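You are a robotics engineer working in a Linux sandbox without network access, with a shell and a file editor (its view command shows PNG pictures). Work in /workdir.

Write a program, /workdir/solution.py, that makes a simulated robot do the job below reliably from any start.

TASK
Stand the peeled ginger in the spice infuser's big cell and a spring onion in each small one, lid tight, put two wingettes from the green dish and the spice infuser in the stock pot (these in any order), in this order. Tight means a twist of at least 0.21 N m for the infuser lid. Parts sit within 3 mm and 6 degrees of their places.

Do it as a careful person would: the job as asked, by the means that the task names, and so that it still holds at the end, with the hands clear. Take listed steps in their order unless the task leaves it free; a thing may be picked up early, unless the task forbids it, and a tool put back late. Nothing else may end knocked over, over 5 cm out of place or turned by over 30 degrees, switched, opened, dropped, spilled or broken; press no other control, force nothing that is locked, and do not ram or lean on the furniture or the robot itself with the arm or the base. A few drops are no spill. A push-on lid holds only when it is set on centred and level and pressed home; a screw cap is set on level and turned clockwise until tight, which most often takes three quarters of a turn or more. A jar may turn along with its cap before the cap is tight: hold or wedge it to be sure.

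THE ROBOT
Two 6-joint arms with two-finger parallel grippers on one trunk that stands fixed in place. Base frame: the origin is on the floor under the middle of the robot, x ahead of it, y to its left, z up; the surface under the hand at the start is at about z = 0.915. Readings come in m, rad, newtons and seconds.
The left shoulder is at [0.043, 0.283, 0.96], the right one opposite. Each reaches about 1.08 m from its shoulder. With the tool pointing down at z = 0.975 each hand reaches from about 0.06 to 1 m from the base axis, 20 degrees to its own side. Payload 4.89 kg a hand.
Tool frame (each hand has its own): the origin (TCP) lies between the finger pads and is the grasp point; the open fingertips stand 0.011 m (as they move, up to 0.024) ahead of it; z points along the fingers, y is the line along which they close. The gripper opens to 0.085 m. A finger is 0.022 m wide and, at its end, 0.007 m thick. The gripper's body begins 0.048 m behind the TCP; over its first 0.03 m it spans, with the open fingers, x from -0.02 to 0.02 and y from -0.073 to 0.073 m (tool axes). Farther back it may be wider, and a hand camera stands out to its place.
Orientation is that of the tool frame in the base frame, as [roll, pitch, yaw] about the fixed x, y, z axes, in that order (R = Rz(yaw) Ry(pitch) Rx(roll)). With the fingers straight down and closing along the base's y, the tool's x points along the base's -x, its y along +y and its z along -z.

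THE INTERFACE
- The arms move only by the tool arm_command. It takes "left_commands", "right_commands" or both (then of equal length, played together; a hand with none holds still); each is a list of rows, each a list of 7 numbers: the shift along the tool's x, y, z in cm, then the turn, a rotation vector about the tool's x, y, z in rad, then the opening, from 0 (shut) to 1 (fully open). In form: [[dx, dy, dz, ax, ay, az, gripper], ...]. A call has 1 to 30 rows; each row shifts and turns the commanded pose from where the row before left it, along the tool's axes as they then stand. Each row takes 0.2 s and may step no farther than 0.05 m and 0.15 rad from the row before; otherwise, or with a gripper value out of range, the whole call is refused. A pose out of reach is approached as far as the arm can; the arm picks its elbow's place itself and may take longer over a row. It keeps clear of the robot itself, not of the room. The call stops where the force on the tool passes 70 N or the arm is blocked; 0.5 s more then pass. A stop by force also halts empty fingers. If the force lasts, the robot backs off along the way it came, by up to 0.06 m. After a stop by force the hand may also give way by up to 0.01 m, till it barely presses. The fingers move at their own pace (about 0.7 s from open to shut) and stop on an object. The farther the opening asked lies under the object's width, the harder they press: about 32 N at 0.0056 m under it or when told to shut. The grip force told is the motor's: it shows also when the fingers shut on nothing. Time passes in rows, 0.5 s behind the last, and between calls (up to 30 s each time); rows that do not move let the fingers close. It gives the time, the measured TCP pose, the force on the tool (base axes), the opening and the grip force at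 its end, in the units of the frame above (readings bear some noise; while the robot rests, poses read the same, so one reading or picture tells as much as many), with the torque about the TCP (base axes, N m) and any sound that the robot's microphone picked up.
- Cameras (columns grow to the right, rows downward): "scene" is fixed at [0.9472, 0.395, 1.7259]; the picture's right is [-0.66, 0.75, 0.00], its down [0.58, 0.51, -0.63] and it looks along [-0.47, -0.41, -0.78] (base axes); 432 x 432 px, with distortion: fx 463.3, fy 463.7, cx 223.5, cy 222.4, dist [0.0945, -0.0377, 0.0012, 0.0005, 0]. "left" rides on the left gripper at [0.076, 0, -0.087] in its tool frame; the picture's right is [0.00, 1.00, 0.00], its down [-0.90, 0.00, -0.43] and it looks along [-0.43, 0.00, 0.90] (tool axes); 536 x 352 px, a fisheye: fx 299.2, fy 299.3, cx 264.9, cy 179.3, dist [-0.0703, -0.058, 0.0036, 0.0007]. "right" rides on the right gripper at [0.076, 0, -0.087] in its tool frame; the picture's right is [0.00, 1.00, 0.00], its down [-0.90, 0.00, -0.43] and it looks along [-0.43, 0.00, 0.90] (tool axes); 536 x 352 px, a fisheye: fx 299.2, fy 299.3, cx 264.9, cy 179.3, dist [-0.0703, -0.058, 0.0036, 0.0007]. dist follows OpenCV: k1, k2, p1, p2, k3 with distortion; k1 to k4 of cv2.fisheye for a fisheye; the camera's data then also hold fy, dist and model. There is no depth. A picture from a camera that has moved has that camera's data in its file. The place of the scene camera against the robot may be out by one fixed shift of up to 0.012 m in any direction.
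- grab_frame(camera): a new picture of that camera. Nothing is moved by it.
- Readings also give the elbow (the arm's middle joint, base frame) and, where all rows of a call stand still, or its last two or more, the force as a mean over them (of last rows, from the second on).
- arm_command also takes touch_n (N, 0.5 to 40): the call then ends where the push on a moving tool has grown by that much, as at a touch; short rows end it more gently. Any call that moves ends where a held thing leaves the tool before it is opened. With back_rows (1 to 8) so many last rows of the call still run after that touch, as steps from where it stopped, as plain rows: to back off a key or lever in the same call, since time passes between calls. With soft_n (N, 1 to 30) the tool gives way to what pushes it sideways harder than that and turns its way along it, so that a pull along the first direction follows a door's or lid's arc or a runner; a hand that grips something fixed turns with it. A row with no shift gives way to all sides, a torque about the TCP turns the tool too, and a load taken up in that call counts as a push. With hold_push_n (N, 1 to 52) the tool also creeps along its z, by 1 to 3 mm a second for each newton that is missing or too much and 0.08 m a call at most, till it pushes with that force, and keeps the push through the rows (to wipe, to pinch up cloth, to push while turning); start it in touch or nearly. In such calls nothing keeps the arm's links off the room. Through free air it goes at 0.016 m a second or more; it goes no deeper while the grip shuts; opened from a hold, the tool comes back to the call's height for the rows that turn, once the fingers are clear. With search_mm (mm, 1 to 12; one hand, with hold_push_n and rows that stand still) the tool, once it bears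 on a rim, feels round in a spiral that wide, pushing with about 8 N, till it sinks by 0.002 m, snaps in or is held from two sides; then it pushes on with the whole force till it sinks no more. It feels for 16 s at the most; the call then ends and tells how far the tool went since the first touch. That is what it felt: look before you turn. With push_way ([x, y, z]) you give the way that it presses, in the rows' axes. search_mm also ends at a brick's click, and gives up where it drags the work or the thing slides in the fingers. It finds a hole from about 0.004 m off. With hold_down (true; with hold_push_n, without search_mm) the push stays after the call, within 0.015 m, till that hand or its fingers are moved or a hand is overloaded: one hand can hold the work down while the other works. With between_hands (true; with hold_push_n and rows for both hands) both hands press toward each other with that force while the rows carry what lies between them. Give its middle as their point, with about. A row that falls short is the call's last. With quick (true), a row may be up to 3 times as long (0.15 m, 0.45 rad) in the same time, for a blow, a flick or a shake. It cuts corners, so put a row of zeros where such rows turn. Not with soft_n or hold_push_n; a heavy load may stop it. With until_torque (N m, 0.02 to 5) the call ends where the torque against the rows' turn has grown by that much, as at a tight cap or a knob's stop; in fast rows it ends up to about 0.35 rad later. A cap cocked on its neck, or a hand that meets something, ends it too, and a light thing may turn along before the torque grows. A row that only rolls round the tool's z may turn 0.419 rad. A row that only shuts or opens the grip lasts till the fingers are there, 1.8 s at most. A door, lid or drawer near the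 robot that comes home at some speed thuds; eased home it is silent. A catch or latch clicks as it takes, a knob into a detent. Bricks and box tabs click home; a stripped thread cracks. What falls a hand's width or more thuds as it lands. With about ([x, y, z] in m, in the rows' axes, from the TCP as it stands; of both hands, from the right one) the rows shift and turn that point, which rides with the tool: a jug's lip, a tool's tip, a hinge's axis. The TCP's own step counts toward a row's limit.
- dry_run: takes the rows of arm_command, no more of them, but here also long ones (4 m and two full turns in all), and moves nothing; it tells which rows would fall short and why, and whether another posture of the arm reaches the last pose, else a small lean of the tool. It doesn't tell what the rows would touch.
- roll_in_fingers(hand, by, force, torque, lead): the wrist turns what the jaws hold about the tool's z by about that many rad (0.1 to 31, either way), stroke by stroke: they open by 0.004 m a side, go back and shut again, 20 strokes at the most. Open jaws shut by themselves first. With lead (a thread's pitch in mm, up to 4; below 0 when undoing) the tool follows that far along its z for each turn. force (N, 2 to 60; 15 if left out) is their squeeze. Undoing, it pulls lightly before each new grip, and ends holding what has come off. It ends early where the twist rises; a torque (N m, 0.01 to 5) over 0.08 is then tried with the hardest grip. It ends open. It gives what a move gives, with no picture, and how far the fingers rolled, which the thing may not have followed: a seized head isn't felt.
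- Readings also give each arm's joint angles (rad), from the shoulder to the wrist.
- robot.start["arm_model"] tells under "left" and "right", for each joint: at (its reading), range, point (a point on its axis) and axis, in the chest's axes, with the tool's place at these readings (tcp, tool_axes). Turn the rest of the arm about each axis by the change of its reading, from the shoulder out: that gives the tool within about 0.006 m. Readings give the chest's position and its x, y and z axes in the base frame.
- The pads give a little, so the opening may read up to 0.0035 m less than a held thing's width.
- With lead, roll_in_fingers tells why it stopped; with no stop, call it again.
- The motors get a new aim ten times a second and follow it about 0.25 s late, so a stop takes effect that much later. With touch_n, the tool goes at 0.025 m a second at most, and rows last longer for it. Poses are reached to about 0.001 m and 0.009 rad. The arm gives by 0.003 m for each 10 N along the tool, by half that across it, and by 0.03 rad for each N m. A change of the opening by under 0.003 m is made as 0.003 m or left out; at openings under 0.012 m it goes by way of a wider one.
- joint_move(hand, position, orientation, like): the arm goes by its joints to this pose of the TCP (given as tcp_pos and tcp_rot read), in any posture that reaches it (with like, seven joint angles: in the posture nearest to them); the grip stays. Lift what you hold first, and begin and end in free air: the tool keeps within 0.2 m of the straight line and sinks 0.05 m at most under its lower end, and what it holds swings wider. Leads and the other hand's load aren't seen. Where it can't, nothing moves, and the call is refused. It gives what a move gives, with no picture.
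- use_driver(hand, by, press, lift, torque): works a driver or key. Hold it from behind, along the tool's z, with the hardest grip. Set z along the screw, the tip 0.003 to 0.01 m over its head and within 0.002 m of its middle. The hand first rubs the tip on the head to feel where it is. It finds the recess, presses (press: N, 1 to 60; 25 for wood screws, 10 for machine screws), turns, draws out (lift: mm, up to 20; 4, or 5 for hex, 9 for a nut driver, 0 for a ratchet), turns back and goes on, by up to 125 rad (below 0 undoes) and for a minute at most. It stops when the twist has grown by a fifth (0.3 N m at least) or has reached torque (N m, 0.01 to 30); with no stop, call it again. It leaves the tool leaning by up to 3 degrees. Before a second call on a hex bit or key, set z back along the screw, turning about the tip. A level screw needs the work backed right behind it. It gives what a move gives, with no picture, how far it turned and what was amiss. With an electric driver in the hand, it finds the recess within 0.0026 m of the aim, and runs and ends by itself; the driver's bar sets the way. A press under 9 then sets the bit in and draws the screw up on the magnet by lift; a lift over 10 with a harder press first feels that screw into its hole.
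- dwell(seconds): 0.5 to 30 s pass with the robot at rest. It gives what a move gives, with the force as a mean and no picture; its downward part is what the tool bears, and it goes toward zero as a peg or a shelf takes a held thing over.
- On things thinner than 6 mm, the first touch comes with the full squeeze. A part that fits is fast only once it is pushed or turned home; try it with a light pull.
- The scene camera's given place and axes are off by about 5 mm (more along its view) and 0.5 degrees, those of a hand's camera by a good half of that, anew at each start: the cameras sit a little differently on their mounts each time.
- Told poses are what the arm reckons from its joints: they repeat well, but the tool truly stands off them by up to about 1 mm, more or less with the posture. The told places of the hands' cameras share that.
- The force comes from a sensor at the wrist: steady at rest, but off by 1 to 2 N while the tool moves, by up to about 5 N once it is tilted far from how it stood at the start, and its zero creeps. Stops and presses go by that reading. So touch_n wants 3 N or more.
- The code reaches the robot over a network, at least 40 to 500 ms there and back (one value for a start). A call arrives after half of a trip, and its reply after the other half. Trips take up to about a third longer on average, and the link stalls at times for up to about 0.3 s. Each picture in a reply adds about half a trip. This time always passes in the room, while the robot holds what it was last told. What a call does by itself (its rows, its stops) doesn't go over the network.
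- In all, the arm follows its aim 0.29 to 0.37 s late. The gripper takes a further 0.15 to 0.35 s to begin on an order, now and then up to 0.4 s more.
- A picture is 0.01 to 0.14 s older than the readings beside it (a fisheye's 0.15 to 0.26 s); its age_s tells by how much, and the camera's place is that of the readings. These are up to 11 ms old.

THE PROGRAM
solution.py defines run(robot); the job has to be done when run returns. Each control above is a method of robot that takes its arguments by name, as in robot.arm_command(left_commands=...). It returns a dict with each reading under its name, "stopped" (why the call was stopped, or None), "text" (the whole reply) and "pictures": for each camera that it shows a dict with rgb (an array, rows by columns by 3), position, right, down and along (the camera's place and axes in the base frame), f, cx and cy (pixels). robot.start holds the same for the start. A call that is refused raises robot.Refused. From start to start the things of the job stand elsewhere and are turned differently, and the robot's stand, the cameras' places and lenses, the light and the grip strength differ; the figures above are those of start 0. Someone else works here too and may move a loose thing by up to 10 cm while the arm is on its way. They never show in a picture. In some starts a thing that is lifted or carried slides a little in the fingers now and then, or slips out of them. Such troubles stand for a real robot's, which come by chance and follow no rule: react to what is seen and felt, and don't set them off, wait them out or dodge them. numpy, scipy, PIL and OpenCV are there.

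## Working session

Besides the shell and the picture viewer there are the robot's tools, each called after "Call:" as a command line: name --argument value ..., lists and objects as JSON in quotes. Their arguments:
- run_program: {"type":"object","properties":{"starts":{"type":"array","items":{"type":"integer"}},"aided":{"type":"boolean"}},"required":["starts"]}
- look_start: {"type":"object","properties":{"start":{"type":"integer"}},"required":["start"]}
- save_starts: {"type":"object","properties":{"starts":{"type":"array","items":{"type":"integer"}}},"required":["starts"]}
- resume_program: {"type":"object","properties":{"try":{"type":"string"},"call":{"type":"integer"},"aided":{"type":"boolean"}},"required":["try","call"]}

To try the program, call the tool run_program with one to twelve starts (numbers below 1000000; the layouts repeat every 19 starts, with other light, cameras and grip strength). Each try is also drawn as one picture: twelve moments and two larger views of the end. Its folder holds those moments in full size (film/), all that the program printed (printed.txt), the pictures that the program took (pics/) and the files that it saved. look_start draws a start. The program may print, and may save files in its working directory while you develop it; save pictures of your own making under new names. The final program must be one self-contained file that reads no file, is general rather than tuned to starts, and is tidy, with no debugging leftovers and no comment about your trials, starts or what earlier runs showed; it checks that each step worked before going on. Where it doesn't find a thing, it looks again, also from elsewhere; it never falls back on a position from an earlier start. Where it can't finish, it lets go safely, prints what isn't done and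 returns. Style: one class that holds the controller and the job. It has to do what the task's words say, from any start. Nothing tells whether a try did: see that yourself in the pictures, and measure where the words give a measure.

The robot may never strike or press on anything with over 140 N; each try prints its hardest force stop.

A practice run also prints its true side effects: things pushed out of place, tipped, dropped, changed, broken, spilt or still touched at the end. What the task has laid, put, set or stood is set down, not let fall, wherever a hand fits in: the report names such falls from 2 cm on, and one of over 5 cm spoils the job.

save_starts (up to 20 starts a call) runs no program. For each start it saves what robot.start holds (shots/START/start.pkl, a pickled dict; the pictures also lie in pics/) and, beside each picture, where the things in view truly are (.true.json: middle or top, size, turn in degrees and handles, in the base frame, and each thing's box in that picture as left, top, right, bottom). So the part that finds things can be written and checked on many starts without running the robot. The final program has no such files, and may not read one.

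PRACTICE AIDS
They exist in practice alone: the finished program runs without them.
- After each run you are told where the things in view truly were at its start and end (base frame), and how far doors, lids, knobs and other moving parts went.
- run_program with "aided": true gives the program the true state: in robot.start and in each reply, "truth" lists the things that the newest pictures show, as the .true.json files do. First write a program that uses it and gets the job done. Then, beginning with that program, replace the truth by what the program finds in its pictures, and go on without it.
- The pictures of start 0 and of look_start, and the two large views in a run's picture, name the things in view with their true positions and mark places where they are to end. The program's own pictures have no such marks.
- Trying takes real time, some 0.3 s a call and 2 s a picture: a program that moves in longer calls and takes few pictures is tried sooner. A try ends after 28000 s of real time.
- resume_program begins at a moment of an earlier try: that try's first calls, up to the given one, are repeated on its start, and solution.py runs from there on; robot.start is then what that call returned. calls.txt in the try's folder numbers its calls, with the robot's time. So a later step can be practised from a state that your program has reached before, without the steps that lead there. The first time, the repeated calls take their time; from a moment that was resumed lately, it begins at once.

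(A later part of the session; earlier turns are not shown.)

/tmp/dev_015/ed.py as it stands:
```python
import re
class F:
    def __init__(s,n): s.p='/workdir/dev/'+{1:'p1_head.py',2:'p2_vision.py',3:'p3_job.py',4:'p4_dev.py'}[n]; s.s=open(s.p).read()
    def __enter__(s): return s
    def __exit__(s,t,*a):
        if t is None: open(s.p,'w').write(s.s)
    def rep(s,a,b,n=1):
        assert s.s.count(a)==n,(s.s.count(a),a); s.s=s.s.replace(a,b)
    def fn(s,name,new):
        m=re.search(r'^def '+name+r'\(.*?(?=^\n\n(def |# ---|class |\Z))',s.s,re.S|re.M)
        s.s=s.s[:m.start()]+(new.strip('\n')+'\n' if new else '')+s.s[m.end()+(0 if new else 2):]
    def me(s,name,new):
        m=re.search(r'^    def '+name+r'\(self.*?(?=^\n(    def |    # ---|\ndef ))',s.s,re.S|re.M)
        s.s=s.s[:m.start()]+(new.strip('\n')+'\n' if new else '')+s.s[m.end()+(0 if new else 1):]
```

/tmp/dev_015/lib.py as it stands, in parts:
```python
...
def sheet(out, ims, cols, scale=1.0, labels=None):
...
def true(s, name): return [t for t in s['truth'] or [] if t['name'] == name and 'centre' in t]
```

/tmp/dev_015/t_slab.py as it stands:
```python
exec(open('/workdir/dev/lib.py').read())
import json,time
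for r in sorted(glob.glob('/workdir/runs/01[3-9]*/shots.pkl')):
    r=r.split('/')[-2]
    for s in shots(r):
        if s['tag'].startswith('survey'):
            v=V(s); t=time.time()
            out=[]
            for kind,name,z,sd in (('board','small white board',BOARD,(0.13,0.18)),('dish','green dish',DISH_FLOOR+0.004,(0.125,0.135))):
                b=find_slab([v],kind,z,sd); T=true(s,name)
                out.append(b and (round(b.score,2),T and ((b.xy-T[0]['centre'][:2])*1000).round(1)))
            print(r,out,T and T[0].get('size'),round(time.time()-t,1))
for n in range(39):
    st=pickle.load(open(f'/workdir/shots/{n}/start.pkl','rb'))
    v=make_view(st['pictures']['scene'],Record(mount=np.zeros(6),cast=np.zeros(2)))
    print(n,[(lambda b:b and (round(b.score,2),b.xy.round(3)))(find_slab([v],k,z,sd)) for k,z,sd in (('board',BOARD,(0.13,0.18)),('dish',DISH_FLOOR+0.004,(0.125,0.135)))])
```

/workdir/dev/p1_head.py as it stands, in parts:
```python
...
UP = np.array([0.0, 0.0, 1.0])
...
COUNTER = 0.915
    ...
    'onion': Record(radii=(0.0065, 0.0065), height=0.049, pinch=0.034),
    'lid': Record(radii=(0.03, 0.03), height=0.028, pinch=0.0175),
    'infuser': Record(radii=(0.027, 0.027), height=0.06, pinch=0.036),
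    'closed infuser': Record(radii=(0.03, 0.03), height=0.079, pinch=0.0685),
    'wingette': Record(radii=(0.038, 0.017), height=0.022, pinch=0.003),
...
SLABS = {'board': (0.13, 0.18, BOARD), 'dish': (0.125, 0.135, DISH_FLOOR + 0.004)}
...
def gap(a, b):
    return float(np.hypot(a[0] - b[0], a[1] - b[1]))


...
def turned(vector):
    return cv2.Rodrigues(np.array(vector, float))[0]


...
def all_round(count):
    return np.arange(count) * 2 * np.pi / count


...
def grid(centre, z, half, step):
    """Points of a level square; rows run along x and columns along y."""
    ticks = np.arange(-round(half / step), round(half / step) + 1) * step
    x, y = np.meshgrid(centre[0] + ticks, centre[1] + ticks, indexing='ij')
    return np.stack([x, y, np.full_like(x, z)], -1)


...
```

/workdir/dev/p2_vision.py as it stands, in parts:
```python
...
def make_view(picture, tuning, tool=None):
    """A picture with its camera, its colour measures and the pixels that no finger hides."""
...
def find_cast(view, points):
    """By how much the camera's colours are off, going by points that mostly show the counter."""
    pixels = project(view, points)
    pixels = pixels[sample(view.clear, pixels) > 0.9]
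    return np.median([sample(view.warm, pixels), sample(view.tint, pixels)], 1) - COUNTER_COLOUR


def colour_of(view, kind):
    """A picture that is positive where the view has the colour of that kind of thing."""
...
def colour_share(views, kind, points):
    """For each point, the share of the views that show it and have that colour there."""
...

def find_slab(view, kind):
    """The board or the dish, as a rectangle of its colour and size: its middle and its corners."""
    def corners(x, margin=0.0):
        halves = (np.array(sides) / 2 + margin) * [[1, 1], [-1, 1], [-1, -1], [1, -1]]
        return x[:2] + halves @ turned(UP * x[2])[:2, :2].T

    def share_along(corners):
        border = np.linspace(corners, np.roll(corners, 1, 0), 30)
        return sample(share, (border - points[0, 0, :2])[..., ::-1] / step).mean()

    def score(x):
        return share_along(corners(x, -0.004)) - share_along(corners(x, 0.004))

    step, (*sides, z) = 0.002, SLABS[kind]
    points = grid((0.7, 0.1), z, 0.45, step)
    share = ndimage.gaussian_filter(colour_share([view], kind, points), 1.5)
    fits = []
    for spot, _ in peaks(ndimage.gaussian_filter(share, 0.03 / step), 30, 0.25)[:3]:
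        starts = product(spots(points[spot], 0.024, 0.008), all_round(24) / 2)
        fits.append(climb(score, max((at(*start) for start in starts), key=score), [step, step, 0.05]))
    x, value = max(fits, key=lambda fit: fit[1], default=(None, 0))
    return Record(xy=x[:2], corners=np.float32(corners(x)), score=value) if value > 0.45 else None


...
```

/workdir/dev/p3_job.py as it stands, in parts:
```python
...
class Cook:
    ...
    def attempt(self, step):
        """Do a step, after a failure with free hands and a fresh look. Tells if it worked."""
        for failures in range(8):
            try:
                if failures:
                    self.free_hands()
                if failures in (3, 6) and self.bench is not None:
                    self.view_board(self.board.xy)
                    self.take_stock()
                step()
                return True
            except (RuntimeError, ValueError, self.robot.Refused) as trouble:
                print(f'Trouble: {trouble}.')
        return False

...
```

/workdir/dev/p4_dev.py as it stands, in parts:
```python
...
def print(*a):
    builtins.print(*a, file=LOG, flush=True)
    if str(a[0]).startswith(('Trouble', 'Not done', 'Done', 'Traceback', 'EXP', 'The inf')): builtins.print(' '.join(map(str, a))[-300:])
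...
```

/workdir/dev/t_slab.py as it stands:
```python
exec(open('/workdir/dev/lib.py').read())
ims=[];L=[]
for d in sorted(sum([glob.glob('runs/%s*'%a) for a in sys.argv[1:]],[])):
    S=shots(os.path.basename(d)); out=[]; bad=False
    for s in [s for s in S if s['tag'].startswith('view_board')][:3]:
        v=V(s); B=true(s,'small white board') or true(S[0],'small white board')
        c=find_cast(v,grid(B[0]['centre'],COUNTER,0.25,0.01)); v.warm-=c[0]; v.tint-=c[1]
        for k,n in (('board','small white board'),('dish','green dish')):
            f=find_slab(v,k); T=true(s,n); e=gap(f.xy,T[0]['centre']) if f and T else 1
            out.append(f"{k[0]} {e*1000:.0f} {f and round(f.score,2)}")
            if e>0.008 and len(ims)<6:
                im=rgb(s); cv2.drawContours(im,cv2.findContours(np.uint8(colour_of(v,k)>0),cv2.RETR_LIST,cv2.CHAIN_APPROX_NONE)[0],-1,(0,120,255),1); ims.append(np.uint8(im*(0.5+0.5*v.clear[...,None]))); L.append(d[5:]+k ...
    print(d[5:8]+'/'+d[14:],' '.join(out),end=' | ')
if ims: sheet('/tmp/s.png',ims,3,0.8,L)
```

View /tmp/s.png

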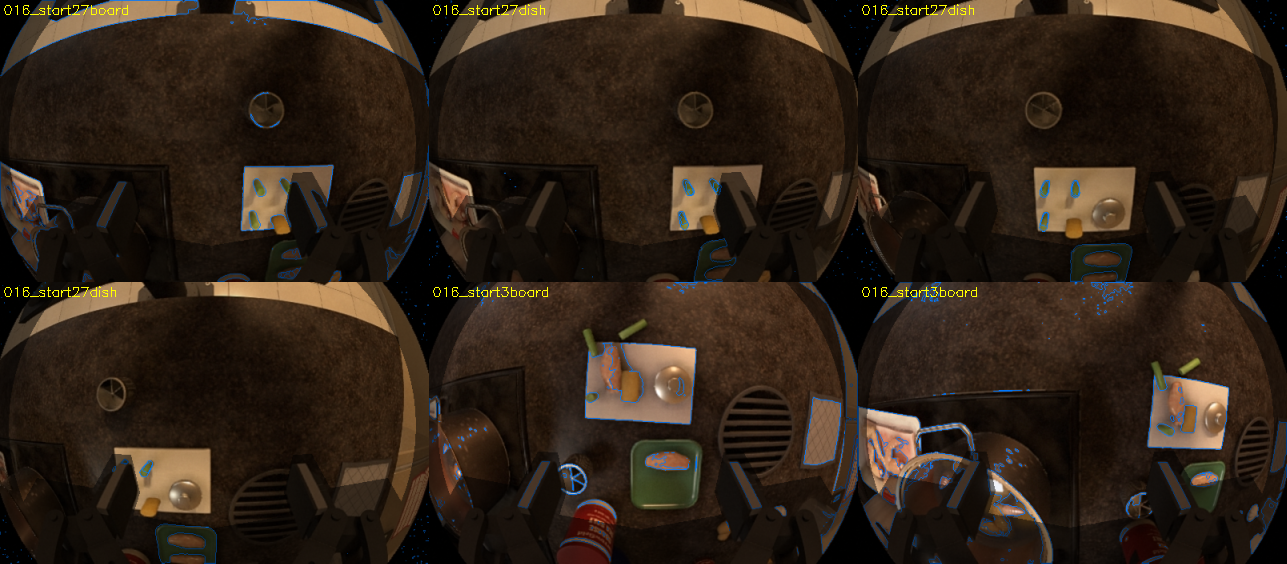

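```bash
cd /workdir && cat > /tmp/e.py <<'EOF'
exec(open('dev/ed.py').read())
with F(1) as f:
    f.rep("pinch=0.0175","pinch=0.0155"); f.rep("pinch=0.0685","pinch=0.067")
with F(2) as f:
    f.fn('find_slab','''
def find_slab(view, kind):
    """The board or the dish, as a rectangle of its colour and size: its middle and its corners."""
    def fit(yaw):
        axes = turned(UP * yaw)[:2, :2]
        out = (np.abs(offsets @ axes) - halves).max(-1)
        inner, outer = (np.abs(out - margin) < 0.003 for margin in (-0.004, 0.004))
        scores = cv2.filter2D(share, -1, np.float32(inner / inner.sum() - outer / outer.sum()))
        xy = points.reshape(-1, 3)[scores.argmax(), :2]
        corners = xy + halves * [[1, 1], [-1, 1], [-1, -1], [1, -1]] @ axes.T
        return Record(xy=xy, corners=np.float32(corners), score=scores.max())

    step, (*sides, z) = 0.002, SLABS[kind]
    halves, offsets = np.array(sides) / 2, grid((0, 0), 0, 0.124, step)[..., :2]
    points = grid((0.7, 0.1), z, 0.45, step)
    share = np.float32(colour_share([view], kind, points))
    slab = max(map(fit, all_round(90) / 2), key=lambda slab: slab.score)
    return slab if slab.score > 0.5 else None
''')
with F(3) as f:
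    f.rep("for failures in range(8):","for failures in range(12):"); f.rep("failures in (3, 6) and","failures in (3, 6, 9) and")
EOF
python3 /tmp/e.py; sed -i 's/slab.score > 0.5 /slab.score > 0.0 /' dev/p2_vision.py; python3 dev/t_slab.py 016 018 | sed 's/\(\.[0-9][0-9]\)[0-9]*/\1/g'; cat > /tmp/sc.py <<'EOF'
exec(open('/workdir/dev/lib.py').read())
import json
ims=[];L=[]; print()
for n in range(39):
    st=pickle.load(open(f'/workdir/shots/{n}/start.pkl','rb'))
    v=make_view(st['pictures']['scene'],Record(mount=np.zeros(6),cast=np.zeros(2)))
    c=find_cast(v,grid((0.65,0.15),COUNTER,0.25,0.01)); v.warm-=c[0]; v.tint-=c[1]
    T=[t for j in (n%19,n%19+19) for c in ('scene','left','right') for t in json.load(open(f'/workdir/shots/{j}/pics/000_{c}.true.json'))['things'] if 'centre' in t]
    W=np.mean(np.unique([t['centre'] for t in T if t['name']=='wingette'],axis=0),0)[:2]; B=[t['centre'] for t in T if t['name']=='small white board']
    o=[]
    for k,c in (('board',B[0]),('dish',W)):
        f=find_slab(v,k); o.append(f"{gap(f.xy,c)*1000:.0f}:{f.score:.2f}")
        if (f.score<0.42) and len(ims)<4:
            im=np.array(st['pictures']['scene']['rgb'],np.uint8); cv2.drawContours(im,cv2.findContours(np.uint8(colour_of(v,k)>0),cv2.RETR_LIST,cv2.CHAIN_APPROX_NONE)[0],-1,(0,120,255),1); ims.append(im); L.append(f'{n} {k}')
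    print(n,*o,end=' | ')
sheet('/tmp/s.png',ims,4,0.8,L)
EOF
python3 /tmp/sc.py
```

```text
016/22 b 5 0.98 d 4 0.70 | 016/25 b 5 0.86 d 5 0.68 | 016/26 b 5 0.81 d 4 0.72 | 016/27 b 4 0.66 d 1000 0.10 b 2 0.87 d 151 0.10 b 4 0.64 d 184 0.05 | 016/28 b 5 0.82 d 3 0.70 | 016/3 b 4 0.95 d 3 0.56 b 2 0.87 d 1 0.81 b 1000 0.86 d 1000 0.28 | 016/31 b 2 0.93 d 2 0.72 | 016/33 b 7 0.62 d 1000 0.11 b 3 0.76 d 257 0.07 b 4 0.58 d 208 0.07 | 016/36 b 4 0.89 d 4 0.80 | 016/37 b 5 0.97 d 4 0.81 b 1 0.93 d 0 0.83 b 1 0.93 d 0 0.83 | 018/100 b 1 0.87 d 2 0.81 | 018/101 b 4 0.86 d 1 0.69 | 018/104 b 4 0.74 d 6 0.68 b 1 0.80 d 0 0.83 b 1 0.81 d 2 0.82 | 018/106 b 3 0.79 d 2 0.64 b 2 0.89 d 1 0.79 b 1 0.93 d 1 0.76 | 018/107 b 4 0.92 d 2 0.68 b 2 0.87 d 2 0.80 b 2 0.88 d 3 0.81 | 018/109 b 4 0.86 d 4 0.62 | 018/111 b 3 0.85 d 6 0.68 | 018/96 b 4 0.88 d 2 0.82 | 018/97 b 4 0.89 d 4 0.64 | 018/99 b 4 0.91 d 3 0.63 | 
0 17:0.82 15:0.78 | 1 7:0.77 6:0.76 | 2 12:0.85 11:0.80 | 3 3:0.78 2:0.76 | 4 6:0.77 4:0.77 | 5 4:0.82 4:0.82 | 6 22:0.76 22:0.55 | 7 15:0.63 28:0.63 | 8 5:0.80 5:0.80 | Traceback (most recent call last):
  File "/tmp/sc.py", line 11, in <module>
    for k,c in (('board',B[0]),('dish',W)):
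                         ~^^^
IndexError: list index out of range
```

View /tmp/s.png

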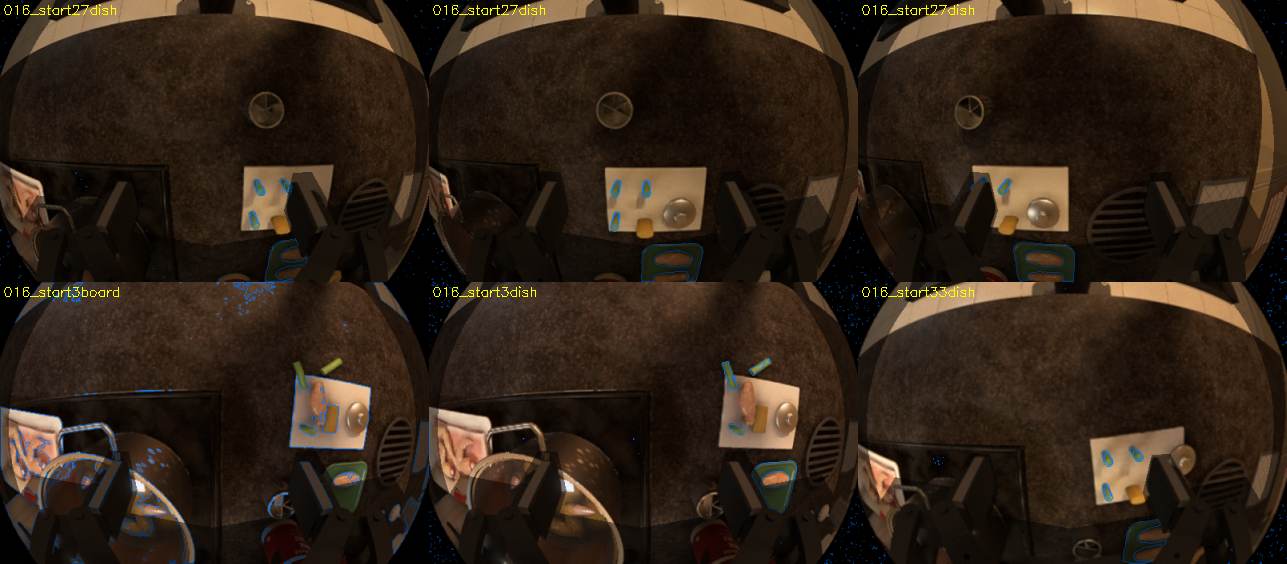

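```bash
cd /workdir && sed -i "s/=='small white board'\]/=='small white board']+[W-[0.15,0.043]]/" /tmp/sc.py && python3 /tmp/sc.py
```

```text
0 17:0.82 15:0.78 | 1 7:0.77 6:0.76 | 2 12:0.85 11:0.80 | 3 3:0.78 2:0.76 | 4 6:0.77 4:0.77 | 5 4:0.82 4:0.82 | 6 22:0.76 22:0.55 | 7 15:0.63 28:0.63 | 8 5:0.80 5:0.80 | 9 21:0.77 18:0.76 | 10 9:0.78 10:0.79 | 11 9:0.74 10:0.70 | 12 31:0.71 46:0.56 | 13 9:0.87 9:0.78 | 14 17:0.72 17:0.79 | 15 14:0.72 11:0.80 | 16 8:0.81 6:0.70 | 17 7:0.75 6:0.77 | 18 4:0.75 2:0.74 | 19 8:0.77 10:0.75 | 20 21:0.62 25:0.50 | 21 19:0.78 18:0.80 | 22 18:0.78 25:0.61 | 23 10:0.76 14:0.62 | 24 12:0.82 10:0.83 | 25 12:0.70 25:0.62 | 26 7:0.67 9:0.81 | 27 9:0.71 15:0.53 | 28 7:0.75 2:0.64 | 29 13:0.69 19:0.61 | 30 14:0.75 12:0.79 | 31 2:0.82 11:0.72 | 32 11:0.77 12:0.76 | 33 10:0.74 12:0.57 | 34 15:0.71 12:0.74 | 35 1:0.81 3:0.82 | 36 4:0.76 4:0.79 | 37 9:0.83 6:0.81 | 38 17:0.75 16:0.76 | Traceback (most recent call last):
  File "/tmp/sc.py", line 16, in <module>
    sheet('/tmp/s.png',ims,4,0.8,L)
    ~~~~~^^^^^^^^^^^^^^^^^^^^^^^^^^
  File "<string>", line 12, in sheet
ValueError: max() iterable argument is empty
```

```bash
cd /workdir && grep -n "score" dev/p2_vision.py | head -50 && wc -l dev/p*.py && cat dev/mk.sh
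```

```text
163:        scores = cv2.filter2D(share, -1, np.float32(inner / inner.sum() - outer / outer.sum()))
164:        xy = points.reshape(-1, 3)[scores.argmax(), :2]
166:        return Record(xy=xy, corners=np.float32(corners), score=scores.max())
172:    slab = max(map(fit, all_round(90) / 2), key=lambda slab: slab.score)
173:    return slab if slab.score > 0.0 else None
194:    score = np.minimum(colour_of(view, kind) - strictness, view.clear - 0.1)
195:    mask = cv2.morphologyEx(np.uint8(cv2.resize(score, None, fx=2, fy=2) > 0), cv2.MORPH_OPEN,
272:    scores = []
277:        scores.append(cv2.filter2D(flesh, -1, np.float32(body / body.sum() - halo / halo.sum())))
278:    best_yaws = yaws[np.argmax(scores, 0)]
280:                       turned(UP * best_yaws[spot]), score=score)
281:            for spot, score in peaks(np.max(scores, 0), 25, 0.2 + half / 2)
298:def peaks(score, apart, least):
299:    """Local maxima over least with their scores, the highest first."""
300:    tops = np.argwhere((score == ndimage.maximum_filter(score, 2 * apart + 1)) & (score > least))
301:    return sorted(((tuple(top), score[tuple(top)]) for top in tops), key=lambda peak: -peak[1])
316:        score = sum(cv2.filter2D(part * weight, -1, np.float32(wave * band / band.sum()),
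321:        total = total + 0.8 * ndimage.maximum_filter(score, slack) + 0.2 * score
332:def climb(score, guess, steps):
333:    """The nearby maximum of score and its value."""
335:    fit = minimize(lambda x: -score(x), guess, method='Nelder-Mead',
347:def divider_score(view, hub, yaws):
367:    def rim_score(x):
372:    centre, rim = climb(rim_score, max(spots(guess, 0.003, 0.0015), key=rim_score), [0.001] * 2)
374:    scores = np.array([divider_score(view, hub, yaws) for hub in hubs])
375:    hub, yaw = np.unravel_index(scores.argmax(), scores.shape)
376:    x, dividers = climb(lambda x: divider_score(view, x, x[2]), np.r_[hubs[hub], yaws[yaw]],
394:    def score(x):
400:    x, value = climb(score, max((at(*start) for start in starts), key=score), [0.001, 0.001, 0.05])
403:    return Record(xy=x[:2], turn=x[2], score=value)
406:def lid_score(view, foot, axes):
421:    def score(x):
424:        return np.mean([lid_score(view, foot, axes) for view in views])
434:            start = max(starts, key=lambda x: score(np.r_[x, z, 0, 0]))
435:            x, value = climb(lambda x: score(np.r_[x, z, 0, 0]), start, [0.001] * 2)
440:                       for spot in grid(xy, z, 0.0015, 0.0015).reshape(-1, 3)), key=score)
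442:        for start in [starts[0]] + sorted(starts[1:], key=score)[-2:]:
443:            fits.append(climb(score, start, [0.001, 0.001, 0.002, 0.05, 0.05]))
448:    return make_thing('lid', x[:3] - axes[:, 2] * SKIRT_HEIGHT, axes, score=value)
453:    def rim_score(xy):
461:    fits = [climb(rim_score, max(spots(xy, 0.01, 0.002), key=rim_score), [0.001] * 2)
463:    xy, score = max(fits, key=lambda fit: fit[1], default=(None, 0))
464:    if score < 0.19:
466:    return Record(kind='pot', xy=xy, spine=np.zeros(2), radius=POT_OUTSIDE, top=POT_RIM, score=score)
  335 dev/p1_head.py
  468 dev/p2_vision.py
  698 dev/p3_job.py
   71 dev/p4_dev.py
   10 dev/potpos.py
 1582 total
#!/bin/bash
cd /workdir
if [ "$1" = final ]; then cat dev/p1_head.py dev/p2_vision.py dev/p3_job.py > solution.py; else cat dev/p1_head.py dev/p2_vision.py dev/p3_job.py dev/p4_dev.py $2 > solution.py; fi
python3 -c "import ast;ast.parse(open('solution.py').read())" && python3 -m pyflakes solution.py 2>/dev/null; wc -l solution.py
```

```bash
cd /workdir && cat dev/p3_job.py
```

```text
# ---------------------------------------------------------------- the controller and the job

class Cook:
    """Drives both arms through the job. A step that fails raises RuntimeError and is redone."""

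    def __init__(self, robot):
        self.robot = robot
        self.reading = robot.start
        self.aim = {hand: self.tool(hand) for hand in HANDS}
        self.load = dict.fromkeys(HANDS)
        self.tuning = {camera: Record(mount=np.zeros(6), cast=np.zeros(2))
                       for camera in (*HANDS, 'scene')}
        self.things = []
        self.board = self.dish = self.bench = None
        self.rings = []
        self.in_pot = []

    # ------------------------------------------------------------ moving

    def tool(self, hand):
        return Record(position=np.array(self.reading[f'{hand}_tcp_pos'], float),
                      axes=Rotation.from_euler('xyz', self.reading[f'{hand}_tcp_rot']).as_matrix(),
                      opening=self.reading[f'{hand}_grip_width'])

    def play(self, hand, poses, **options):
        """Step through the poses. Returns False if a touch or twist that was asked for ended it."""
        aim = self.aim[hand]
        grip = float(np.clip(aim.opening / WIDE_OPEN, 0, 1))
        for first in range(0, len(poses), 30):
            part = [(aim.position, aim.axes)] + poses[first:first + 30]
            rows = [[*((end - start) @ axes * 100).tolist(), *turn_between(axes, new).tolist(), grip]
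                    for (start, axes), (end, new) in zip(part, part[1:])]
            self.reading = self.robot.arm_command(**{f'{hand}_commands': rows}, **options)
            aim.position, aim.axes = part[-1]
            if self.reading['stopped']:
                break
        tool, stopped = self.tool(hand), self.reading['stopped']
        # Rows are relative, so the aim is tracked here and drawn gently toward the readings.
        if 'hold_push_n' in options:
            tool.position[2] -= ARM_GIVE * self.reading[f'{hand}_force'][2]
        if stopped or 'hold_push_n' in options:
            aim.position = at(aim.position, tool.position[2])
        shift, turn = tool.position - aim.position, turn_between(aim.axes, tool.axes)
        astray = np.linalg.norm(shift) > 0.004 or np.linalg.norm(turn) > 0.03
        share = 1.0 if astray or 'measured' in (stopped or '') else 0.2
        aim.position, aim.axes = aim.position + share * shift, aim.axes @ turned(share * turn)
        if stopped and 'asked' not in stopped and len(poses) > 1:
            raise RuntimeError(stopped)
        return not stopped

    def move(self, hand, *legs, **options):
        """Follow straight legs, each as (position, axes, length of a row), pausing at corners."""
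        last, poses = (self.aim[hand].position, self.aim[hand].axes), []
        for position, axes, step in legs:
            if np.allclose(position, last[0], atol=1e-4) and np.allclose(axes, last[1], atol=1e-3):
                continue
            poses += poses[-1:] + path(hand, last, (position, axes), step)
            last = poses[-1]
        return self.play(hand, poses or [last], **options)

    def go(self, hand, position, axes):
        """Cross to a pose, rising as far as it takes to clear what stands on the way."""
        aim, balls = self.aim[hand], self.balls(hand)
        ends = [(aim.position, aim.axes), (position, axes)]
        wanted = np.min([clearances(hand, balls, *end, self.things) for end in ends], 0)
        wanted = np.clip(wanted - 0.003, 0, 0.016)
        lowest = min(max(aim.position[2], position[2]), 1.25 if self.load[hand] else CRUISE)
        for height in np.arange(lowest, 1.26, 0.015):
            start, end = [(within_reach(hand, at(place, max(place[2], height)), turn), turn)
                          for place, turn in ends]
            if all((clearances(hand, balls, *pose, self.things) > wanted).all()
                   for pose in path(hand, start, end, 0.01)):
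                break
        step = 0.025 if self.load[hand] else 0.04
        self.move(hand, (*start, 0.015), (*end, step), (position, axes, 0.02))
        self.check_load(hand)

    def lower(self, hand, position, axes, touch=4, careful=0.012):
        """Go straight down to a pose, slowly at the end. Returns how far above it a touch came."""
        top = self.aim[hand].position[2]
        self.move(hand, (at(position, top), axes, 0.005),
                  (at(position, min(position[2] + careful, top)), axes, 0.005),
                  (position, axes, 0.002), touch_n=touch)
        return self.tool(hand).position[2] - position[2]

    def rise(self, hand, by):
        self.move(hand, (self.aim[hand].position + UP * by, self.aim[hand].axes, 0.012))

    def park(self, hand):
        home = np.array([0.36, 0.4 if hand == 'left' else -0.4, 1.16])
        if np.linalg.norm(self.aim[hand].position - home) > 0.01:
            self.go(hand, home, tool_axes(0.0))

    def make_room_for(self, hand):
        self.park('right' if hand == 'left' else 'left')

    def azimuth(self, hand, xy):
        return posture(hand, at(xy, CRUISE), tool_axes(0.0)).azimuth

    def choose(self, hand, options, ignore=None):
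        """The best of the options, with a liking for those that need little turning."""
        for option in options:
            option.cost += 0.1 * np.linalg.norm(option.axes - self.aim[hand].axes)
        return best_option(hand, options, [thing for thing in self.things if thing is not ignore])

    # ------------------------------------------------------------ looking

    def ground(self, xy):
        if inset(self.board, xy) > 0:
            return BOARD
        return DISH_FLOOR if inset(self.dish, xy) > 0 else COUNTER

    def known(self, kind):
        return next((thing for thing in self.things if thing.kind == kind), None)

    def note(self, thing):
        """Remember where a thing is, in place of what was known of it."""
        reach = 0.022 if thing.kind in (*PIECES, 'wingette') else np.inf
        self.things = [thing] + [other for other in self.things
                                 if other.kind != thing.kind or gap(other.xy, thing.xy) > reach]
        return thing

    def forget(self, thing):
        self.note(thing)
        del self.things[0]

    def look(self, camera):
        """Take a picture once the arms have come to rest."""
        self.reading = self.robot.dwell(seconds=0.5)
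        picture = self.robot.grab_frame(camera=camera)['pictures'][camera]
        tool = self.tool(camera) if camera in HANDS else None
        return make_view(picture, self.tuning[camera], tool)

    def balance(self, camera, view, middle, half):
        """Set the camera's white balance by the counter, in this view and from now on."""
        cast = find_cast(view, grid(middle, COUNTER, half, half / 25))
        self.tuning[camera].cast += cast
        view.warm, view.tint = view.warm - cast[0], view.tint - cast[1]

    def look_at(self, hand, target, distance, turn=0.0):
        """View a point from above, from as near to that distance and direction as the arm can."""
        options = []
        wanted = yaw_and_lean(self.aim[hand].axes)[0] + turn
        back = at(heading(self.azimuth(hand, target)), 0)
        for yaw, lean, short in product(all_round(12), (0.26, 0.5, 0.0), (0.0, 0.05, 0.1, 0.2)):
            axes = tool_axes(yaw, -lean * heading(yaw))
            position = target - axes @ (HAND_CAMERA + np.array([-0.26, 0, 0.97]) * distance)
            options.append(Record(positions=[position - short * back], axes=axes,
                                  balls=hand_balls(WIDE_OPEN),
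                                  cost=30 * short + 3 * abs(lean - 0.26) + 0.3 * abs(wrap(yaw - wanted))))
        option = self.choose(hand, options)
        if option is None:
            raise RuntimeError('a place to look from is out of reach')
        self.make_room_for(hand)
        self.aim[hand].opening = WIDE_OPEN
        self.go(hand, option.positions[0], option.axes)
        return self.look(hand)

    def believable(self, thing, view):
        """Whether a find is neither a part of another known thing nor meat from beyond the pot."""
        if any(hides(other, view, thing.xy) for other in self.things
               if other.kind in ('pot', 'canister', 'infuser')):
            return False
        if thing.kind == 'wingette':
            return gap(thing.xy, self.dish.xy) < gap(self.known('pot').xy, self.dish.xy)
        return inset(self.dish, thing.xy) < -0.008

    def spot(self, view, kind, near, half):
        """Note the things of that kind round a place in the view, and return the nearest."""
        if kind in PIECES:
            found = [piece for piece in find_pieces(view, kind, self.ground)
                     if gap(piece.xy, near) < half + 0.08 and self.believable(piece, view)]
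        elif kind == 'wingette':
            found = [wingette for wingette in find_wingettes(view, near, half, self.ground)
                     if self.believable(wingette, view)]
        elif kind == 'infuser':
            found = [find_infuser(view, near, half)]
        elif kind == 'lid':
            found = [find_lid([view], near, half, self.ground(near))]
        else:
            lid = find_lid([view], near, half, LID_TIGHT)
            found = [lid and make_thing(kind, at(lid.xy, COUNTER), np.eye(3))]
        found = [self.note(thing) for thing in reversed(found) if thing]
        return min((thing for thing in found if gap(thing.xy, near) < 1.5 * half),
                   key=lambda thing: gap(thing.xy, near), default=None)

    def seek(self, hand, kind, *likely):
        """Look for a thing at the likely places, then all over the work area from two sides."""
        places = [*likely, self.board.xy, self.bench, self.dish.xy,
                  (self.bench + self.known('pot').xy) / 2, self.bench + [0, 0.2],
                  (self.board.xy + self.known('pot').xy) / 2]
        for (distance, turn), place in product([(0.26, 0.0), (0.3, 1.6)], places):
            view = self.look_at(hand, at(place, BOARD), distance, turn)
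            thing = self.spot(view, kind, place, 0.13)
            if thing:
                return thing
        raise RuntimeError(f'the {kind} is not to be seen')

    def view_board(self, *likely):
        """Find the board and the dish from high above, and return that view."""
        for middle in [*likely, *spots((0.6, 0.1), 0.12, 0.12)]:
            view = self.look_at('left', at(middle, COUNTER), 0.4)
            self.balance('left', view, middle, 0.25)
            board, dish = find_slab(view, 'board'), find_slab(view, 'dish') or self.dish
            if board and dish:
                self.board, self.dish = board, dish
                return view
        raise RuntimeError('the board or the dish is not to be seen')

    def view_pot(self):
        """Find the pot from high above. Returns that view and the pot."""
        places = [thing.xy for thing in self.things if thing.kind == 'pot']
        places += [self.board.xy + aside for aside in product((0.12, 0, 0.24), (-0.38, -0.26))]
        for turn, place in product((0.0, 1.0), places):
            for _ in range(2):
                view = self.look_at('right', at(place, POT_FLOOR), 0.41, turn)
                pot = find_pot(view, place, 0.12)
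                if pot is None:
                    break
                if gap(pot.xy, place) < 0.04:
                    return view, self.note(pot)
                place = pot.xy
        raise RuntimeError('the pot is not to be seen')

    def survey(self):
        """Find the board, the dish, the pot, what stands round them, and room to work in."""
        self.park('right')
        scene = self.look('scene')
        self.balance('scene', scene, (0.65, 0.15), 0.25)
        self.dish = find_slab(scene, 'dish')
        views = [scene, self.view_board(*[self.dish.xy - [0.14, 0.1]] if self.dish else [])]
        self.things = list(filter(None, [find_pot(scene, self.board.xy + [0.1, -0.35], 0.25),
                                         find_canister(views, self.dish.xy)]))
        self.rings = ring_places(views, self.board.xy, 0.3, RIM, 0.022, 0.029, 0.0015)[:4]
        _, pot = self.view_pot()
        self.bench = np.array([min(pot.xy[0] - 0.31, self.board.xy[0] - 0.18), 0.0])

    def calibrate(self, hand):
        """Find how the hand's camera sits on its mount, from views of the bare counter."""
        self.make_room_for(hand)
        views, azimuth = [], self.azimuth(hand, self.bench)
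        self.aim[hand].opening = WIDE_OPEN
        for x, y, z, yaw, lean in [(0.0, 0.08, 0.16, 0.7, 0.0), (-0.02, -0.08, 0.15, 0.7, -0.3),
                                   (0.04, 0.0, 0.12, -0.9, 0.2), (-0.02, 0.0, 0.125, -2.4, 0.0),
                                   (0.0, 0.05, 0.13, -1.6, 0.0), (0.03, -0.04, 0.14, 0.0, 0.0)]:
            self.go(hand, at(self.bench + [x, y], COUNTER + z),
                    tool_axes(azimuth + yaw, lean * heading(azimuth + yaw)))
            views.append(self.look(hand))
            mount = find_mount(views, self.bench) if len(views) >= 4 else None
            if mount is not None:
                self.tuning[hand].mount += mount
                break
        self.balance(hand, views[0], self.bench, 0.1)

    def check_cameras(self):
        self.calibrate('right')
        self.calibrate('left')

    def take_stock(self):
        """See anew where the small things on and round the board are."""
        view = self.look_at('left', at(self.board.xy, BOARD), 0.26)
        for kind in (*PIECES, 'lid'):
            self.things = [thing for thing in self.things
                           if thing.kind != kind or gap(thing.xy, self.board.xy) > 0.13]
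            self.spot(view, kind, self.board.xy, 0.13)

    # ------------------------------------------------------------ gripping

    def balls(self, hand):
        if self.load[hand]:
            return loaded_balls(self.load[hand])
        return hand_balls(max(self.aim[hand].opening, self.tool(hand).opening))

    def set_fingers(self, hand, opening):
        self.aim[hand].opening = opening
        self.move(hand)

    def holds(self, hand, width):
        squeeze = self.reading[f'{hand}_grasp_force']
        return squeeze > 2 and abs(self.tool(hand).opening - width) < 0.007

    def check_load(self, hand):
        load = self.load[hand]
        if load and not self.holds(hand, load.width):
            raise RuntimeError(f'the {load.kind} slipped out of the fingers')

    def grip(self, hand, width, gently=False):
        for opening in 0.9 * width - np.array([0.002, 0.0055]) if gently else (0.0, 0.0):
            self.set_fingers(hand, opening)
            if self.holds(hand, width) and self.reading[f'{hand}_grasp_force'] > 6:
                return
        raise RuntimeError('the fingers did not get a hold')

    def let_go(self, hand, by=0.012):
        opening = min(self.tool(hand).opening + by, WIDE_OPEN)
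        self.load[hand] = None
        for _ in range(3):
< truncated lines 298-410 >
... at(infuser.xy + 0.05 * heading(yaw), RIM + 0.05), tool_axes(yaw))
            view = self.look('left')
            seen = self.spot(view, 'infuser', infuser.xy, 0.02)
            if seen:
                return view, seen
            self.seek('left', 'infuser', infuser.xy)
        raise RuntimeError('the infuser does not stay in one place')

    def fill(self, infuser, cell):
        """Fetch a piece and stand it in the cell."""
        piece = self.known(cell.kind) or self.seek('left', cell.kind)
        azimuth = self.azimuth('left', infuser.xy)

        def unturnable(grasp):
            roll = wrap(yaw_and_lean(grasp.axes)[0] - grasp.thing.yaw + infuser.yaw - azimuth)
            return 5.0 * (cell.kind == 'ginger' and abs(roll) > 2.7)

        load = self.pick('left', piece, unturnable)
        if load.axes[2, 2] > -0.999:
            load = self.pick('left', self.set_down('left'), unturnable)
        if cell.kind == 'onion':
            load.axes = tool_axes(cell.bearing).T
        position, axes = placing(load, at(cell_place(infuser, cell), RIM + 0.011), infuser.yaw)
        self.go('left', position - 0.024 * axes[:, 0], axes)
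        view = self.look('left')
        foot, seen = find_foot(view, load), self.spot(view, 'infuser', infuser.xy, 0.02)
        if foot is None or seen is None or gap(seen.xy, infuser.xy) > 0.005:
            raise RuntimeError(f'the {cell.kind} or the infuser is not where it should be')
        load.foot, seen.yaw = foot, infuser.yaw
        position, axes = placing(load, at(cell_place(seen, cell), RIM), seen.yaw)
        deepest = at(position, RIM + 0.002 + fingertip(load.width))
        self.seat('left', deepest, axes, position[2] - deepest[2])
        self.let_go('left')
        self.rise('left', 0.02)

    def straighten(self, infuser, shift, turn):
        """Press the shut fingertips lightly on the ginger, and wriggle it along and round."""
        start = at(infuser.xy - 0.01 * heading(infuser.yaw) - shift / 2, DIVIDERS + fingertip(0))
        azimuth = self.azimuth('left', infuser.xy)
        yaw = azimuth + wrap(infuser.yaw + np.pi / 2 - turn / 2 - azimuth, np.pi)
        self.set_fingers('left', 0.0)
        self.go('left', start + UP * 0.015, tool_axes(yaw))
        self.lower('left', start - UP * 0.004, tool_axes(yaw), touch=3)
        start[2] = self.aim['left'].position[2]
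        self.play('left', [(start + at(shift, 0) * done,
                            tool_axes(yaw + turn * done + 0.1 * np.sin(6 * np.pi * done)))
                           for done in np.linspace(0, 1, 25)], hold_push_n=3)
        self.rise('left', 0.02)

    def fill_infuser(self):
        """Fill the cells, and see that the ginger, which has the most play, stands true."""
        for tries in range(len(CELLS) + 6):
            view, infuser = self.view_infuser()
            pieces = [cell_content(view, infuser, cell) for cell in CELLS]
            if None in pieces:
                self.fill(infuser, CELLS[pieces.index(None)])
                continue
            shift, turn = cell_place(infuser, CELLS[0]) - pieces[0].xy, -pieces[0].turn
            if np.hypot(*shift) < 0.0016 and abs(turn) < 0.06 or tries > len(CELLS) + 3:
                return
            self.straighten(infuser, shift, turn)
        raise RuntimeError('a cell is still empty')

    # ------------------------------------------------------------ closing it

    def twist(self, by, step, **options):
        """Turn the left hand about its own axis, clockwise as seen from above."""
        aim = self.aim['left']
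        angles = np.linspace(0, by, int(abs(by) / step) + 2)[1:]
        return self.play('left', [(aim.position, aim.axes @ turned(UP * a)) for a in angles], **options)

    def put_lid_on(self):
        """Set the lid on the infuser and run it down the thread by its knob."""
        if self.known('closed infuser'):
            return
        _, infuser = self.view_infuser()
        load = self.pick('left', self.known('lid') or self.seek('left', 'lid'))
        if -LID_RADIUS - 0.005 < inset(self.board, self.aim['left'].position) < 0.8 * LID_RADIUS:
            load = self.pick('left', self.set_down('left'))
        axes = tool_axes(self.azimuth('left', infuser.xy) + 2.6)
        self.go('left', at(infuser.xy, RIM + 0.013) - axes @ (load.foot + [0.062, 0, 0]), axes)
        view = self.look('left')
        foot = view.tool.position + view.tool.axes @ load.foot
        lid = find_lid([view], foot, 0.006, foot[2])
        infuser = self.spot(view, 'infuser', infuser.xy, 0.02)
        if lid is None or infuser is None:
            raise RuntimeError('the lid or the infuser is not where it should be')
        load.foot = (lid.foot - view.tool.position) @ view.tool.axes
        self.seat('left', at(infuser.xy, LID_LOOSE - 0.001) - axes @ load.foot, axes, 0.007)
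        self.load['left'] = None
        self.forget(infuser)
        self.note(make_thing('closed infuser', infuser.foot, np.eye(3)))
        self.twist(5.2, 0.25, hold_push_n=10, until_torque=0.25)
        self.rise('left', 10 * ARM_GIVE)
        self.let_go('left')
        self.twist(-5.2, 0.3)
        self.grip('left', 2 * KNOB_RADIUS)
        self.twist(4.4, 0.25, hold_push_n=12, until_torque=0.25)
        self.rise('left', 12 * ARM_GIVE)
        self.let_go('left')
        self.rise('left', 0.04)

    def view_closed(self, closed, yaw):
        """Where the closed infuser stands, seen from close above; None if it has gone."""
        self.aim['left'].opening = WIDE_OPEN
        self.go('left', at(closed.xy + 0.01 * heading(yaw), closed.top + 0.055), tool_axes(yaw))
        return self.spot(self.look('left'), closed.kind, closed.xy, 0.02)

    def twist_home(self, closed, yaw):
        """Turn the lid by its skirt, stroke by stroke, until it bears the twist."""
        closed = self.view_closed(closed, yaw)
        if closed is None:
            raise RuntimeError('the lid is not where it should be')
        axes = self.aim['left'].axes
        for _ in range(14):
            if self.lower('left', at(closed.xy, LID_TIGHT + 0.0195), axes, touch=6) > 0.003:
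                raise RuntimeError('the left hand met something beside the lid')
            idle = self.reading['left_moment'][2]
            self.grip('left', 2 * LID_RADIUS)
            self.twist(0.7, 0.04, until_torque=TIGHT)
            self.twist(0.1, 0.03)
            borne = self.reading['left_moment'][2] - idle
            if borne > TIGHT:
                return print(f'The lid bears a twist of {borne:.2f} N m.')
            self.let_go('left', 0.02)
        raise RuntimeError('the lid does not come tight')

    def tighten(self):
        """Hold the infuser from the side with the right hand while the left twists the lid."""
        closed = self.known('closed infuser')
        closed = (self.view_closed(closed, -np.pi / 2)
                  or self.view_closed(self.seek('left', closed.kind, closed.xy), -np.pi / 2))
        if closed is None:
            raise RuntimeError('the infuser does not stay in one place')
        if gap(closed.xy, self.bench) > 0.045:
            self.pick('left', closed)
            closed = self.set_down('left')
        self.go('left', at(closed.xy + [0, 0.16], CRUISE + 0.05), tool_axes(-np.pi / 2))
        azimuth = 0.0
        for _ in range(20):
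            axes = tool_axes(azimuth - np.pi / 2, 1.31 * heading(azimuth + np.pi / 2))
            position = at(closed.xy, COUNTER + 0.033) - 0.005 * axes[:, 2]
            azimuth = posture('right', position, axes).azimuth
        upright = position + [-0.03, -0.15, 0.16], tool_axes(azimuth - np.pi / 2)
        self.aim['right'].opening = WIDE_OPEN
        self.go('right', *upright)
        try:
            self.go('right', position + UP * 0.085, axes)
            if self.lower('right', position, axes, touch=7) > 0.003:
                raise RuntimeError('the right hand met something beside the infuser')
            self.grip('right', 2 * SHAPES['infuser'].radii[0])
            self.twist_home(closed, azimuth - np.pi / 2 + 0.4)
        finally:
            self.let_go('left', 0.02)
            self.rise('left', 0.07)
            self.let_go('right', WIDE_OPEN)
            self.park('left')
            self.rise('right', 0.1)
            self.go('right', *upright)

    # ------------------------------------------------------------ the pot

    def lower_into_pot(self, option, low_enough):
        """Go down from over the rim until the load rests. Returns its height over the floor."""
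        bottom, hover, *_ = option.positions
        if not self.move('right', (hover, option.axes, 0.005), touch_n=6):
            return np.inf
        self.lower('right', bottom - UP * 0.005, option.axes, careful=0.06)
        nestle = np.vstack([circle(0.002, count=10), circle(0.004, count=12), np.zeros((4, 3))])
        for _ in range(2):
            if self.tool('right').position[2] > bottom[2] + low_enough:
                middle = at(bottom, self.aim['right'].position[2])
                self.play('right', [(middle + shift, option.axes) for shift in nestle],
                          hold_push_n=5)
        self.check_load('right')
        return self.tool('right').position[2] - bottom[2]

    def put_in_pot(self, heap, ways, limits):
        """Let go of the load where it comes to rest low in the pot; limits holds one height a try."""
        load, pot, standing = self.load['right'], self.known('pot'), self.known('closed infuser')
        tried = []
        for limit in limits:
            options = [pot_options(pot, load, axes, heap, standing, tried) for axes in ways]
            option = self.choose('right', list(chain(*options)))
            if option is None:
                break
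            _, hover, *_, top = option.positions
            self.go('right', top, option.axes)
            seen = find_pot(self.look('right'), pot.xy, 0.12)
            if seen and gap(seen.xy, pot.xy) > 0.015:
                raise RuntimeError('the pot has been moved')
            try:
                if self.lower_into_pot(option, limits[0] - 0.007) < limit:
                    self.let_go('right')
                    self.in_pot.append(load.kind)
                    return option.xy
            finally:
                self.move('right', *[(place, option.axes, 0.012) for place in (hover, top)
                                     if place[2] > self.aim['right'].position[2]])
            tried.append(option.xy)
        raise RuntimeError(f'there is no room for the {load.kind} in the pot')

    def stow_infuser(self):
        """Stand the infuser on the pot's floor, where the least meat lies."""
        view, pot = self.view_pot()
        if 'closed infuser' in self.in_pot:
            return
        heap, model = heap_in_pot(view, pot), make_thing('closed infuser', np.zeros(3), np.eye(3))
        best = self.choose('right', [option for grasp in grasps(model)
                                     for option in pot_options(pot, load_of(grasp), grasp.axes, heap)])
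        if best is None:
            raise RuntimeError('the pot is out of reach')
        closed = self.known(model.kind) or self.seek('right', model.kind, self.bench)
        load = self.pick('right', closed, lambda grasp: 1000 * abs(grasp.axes - best.axes)[2, 0])
        ways = [turned(UP * yaw) @ load.axes.T for yaw in all_round(24)]
        xy = self.put_in_pot(heap, ways, (0.011, 0.011, 0.011, 0.018, 0.03))
        view, _ = self.view_pot()
        lid = find_lid([view], xy, 0.03, LID_TIGHT + POT_FLOOR - COUNTER)
        if lid is None:
            print('The infuser is in the pot, but is not seen to stand upright.')
        self.note(make_thing(model.kind, at(lid.xy if lid else xy, POT_FLOOR), np.eye(3)))

    def stow_wingettes(self):
        """Lay two wingettes in the pot; the left hand brings those that lie too far to the board."""
        while self.in_pot.count('wingette') < 2:
            view, pot = self.view_pot()
            wingette = self.known('wingette') or self.seek('left', 'wingette', self.dish.xy)
            if inset(self.dish, wingette.xy) > 0 or not self.plan_grasp('right', wingette):
                self.pick('left', wingette)
                azimuth = self.azimuth('right', self.board.xy)
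                wingette = self.set_down('left', cost=lambda yaw: abs(wrap(yaw - azimuth, np.pi)))
            self.pick('right', wingette)
            ways = [tool_axes(*way) for way in product(all_round(18), spots((0, 0), 0.36, 0.18))]
            self.put_in_pot(heap_in_pot(view, pot), ways, (0.033, 0.037, 0.041, 0.045, 0.049))

    # ------------------------------------------------------------ the whole job

    def free_hands(self):
        """Set down what is still held, or see where it has fallen, and draw both hands back."""
        for hand in HANDS:
            load, position = self.load[hand], self.tool(hand).position
            if load and self.holds(hand, load.width):
                self.rise(hand, 0.02)
                self.set_down(hand)
            elif load or position[2] < CRUISE:
                self.let_go(hand, 0.016)
                self.rise(hand, max(CRUISE - position[2], 0))
                if load:
                    self.trace(hand, load.kind, position[:2])
            self.park(hand)

    def trace(self, hand, kind, xy):
        """Look for what slipped out of the fingers there; if it fell in the pot, it stays."""
        view = self.look_at(hand, at(xy, COUNTER), 0.26)
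        if not self.spot(view, kind, xy, 0.1) and gap(xy, self.known('pot').xy) < POT_OUTSIDE:
            self.in_pot.append(kind)

    def attempt(self, step):
        """Do a step, after a failure with free hands and a fresh look. Tells if it worked."""
        for failures in range(12):
            try:
                if failures:
                    self.free_hands()
                if failures in (3, 6, 9) and self.bench is not None:
                    self.view_board(self.board.xy)
                    self.take_stock()
                step()
                return True
            except (RuntimeError, ValueError, self.robot.Refused) as trouble:
                print(f'Trouble: {trouble}.')
        return False

    def run(self):
        steps = [('finding the things', self.survey),
                 ('checking the cameras', self.check_cameras),
                 ('bringing the infuser', self.bring_infuser),
                 ('filling the infuser', self.fill_infuser),
                 ('putting the lid on', self.put_lid_on),
                 ('tightening the lid', self.tighten),
                 ('putting the infuser in the pot', self.stow_infuser),
                 ('putting the wingettes in the pot', self.stow_wingettes)]
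        while steps and self.attempt(steps[0][1]):
            del steps[0]
        self.attempt(self.free_hands)
        print('Not done: ' + ', '.join(name for name, _ in steps) if steps else 'Done.')


def run(robot):
    Cook(robot).run()
```

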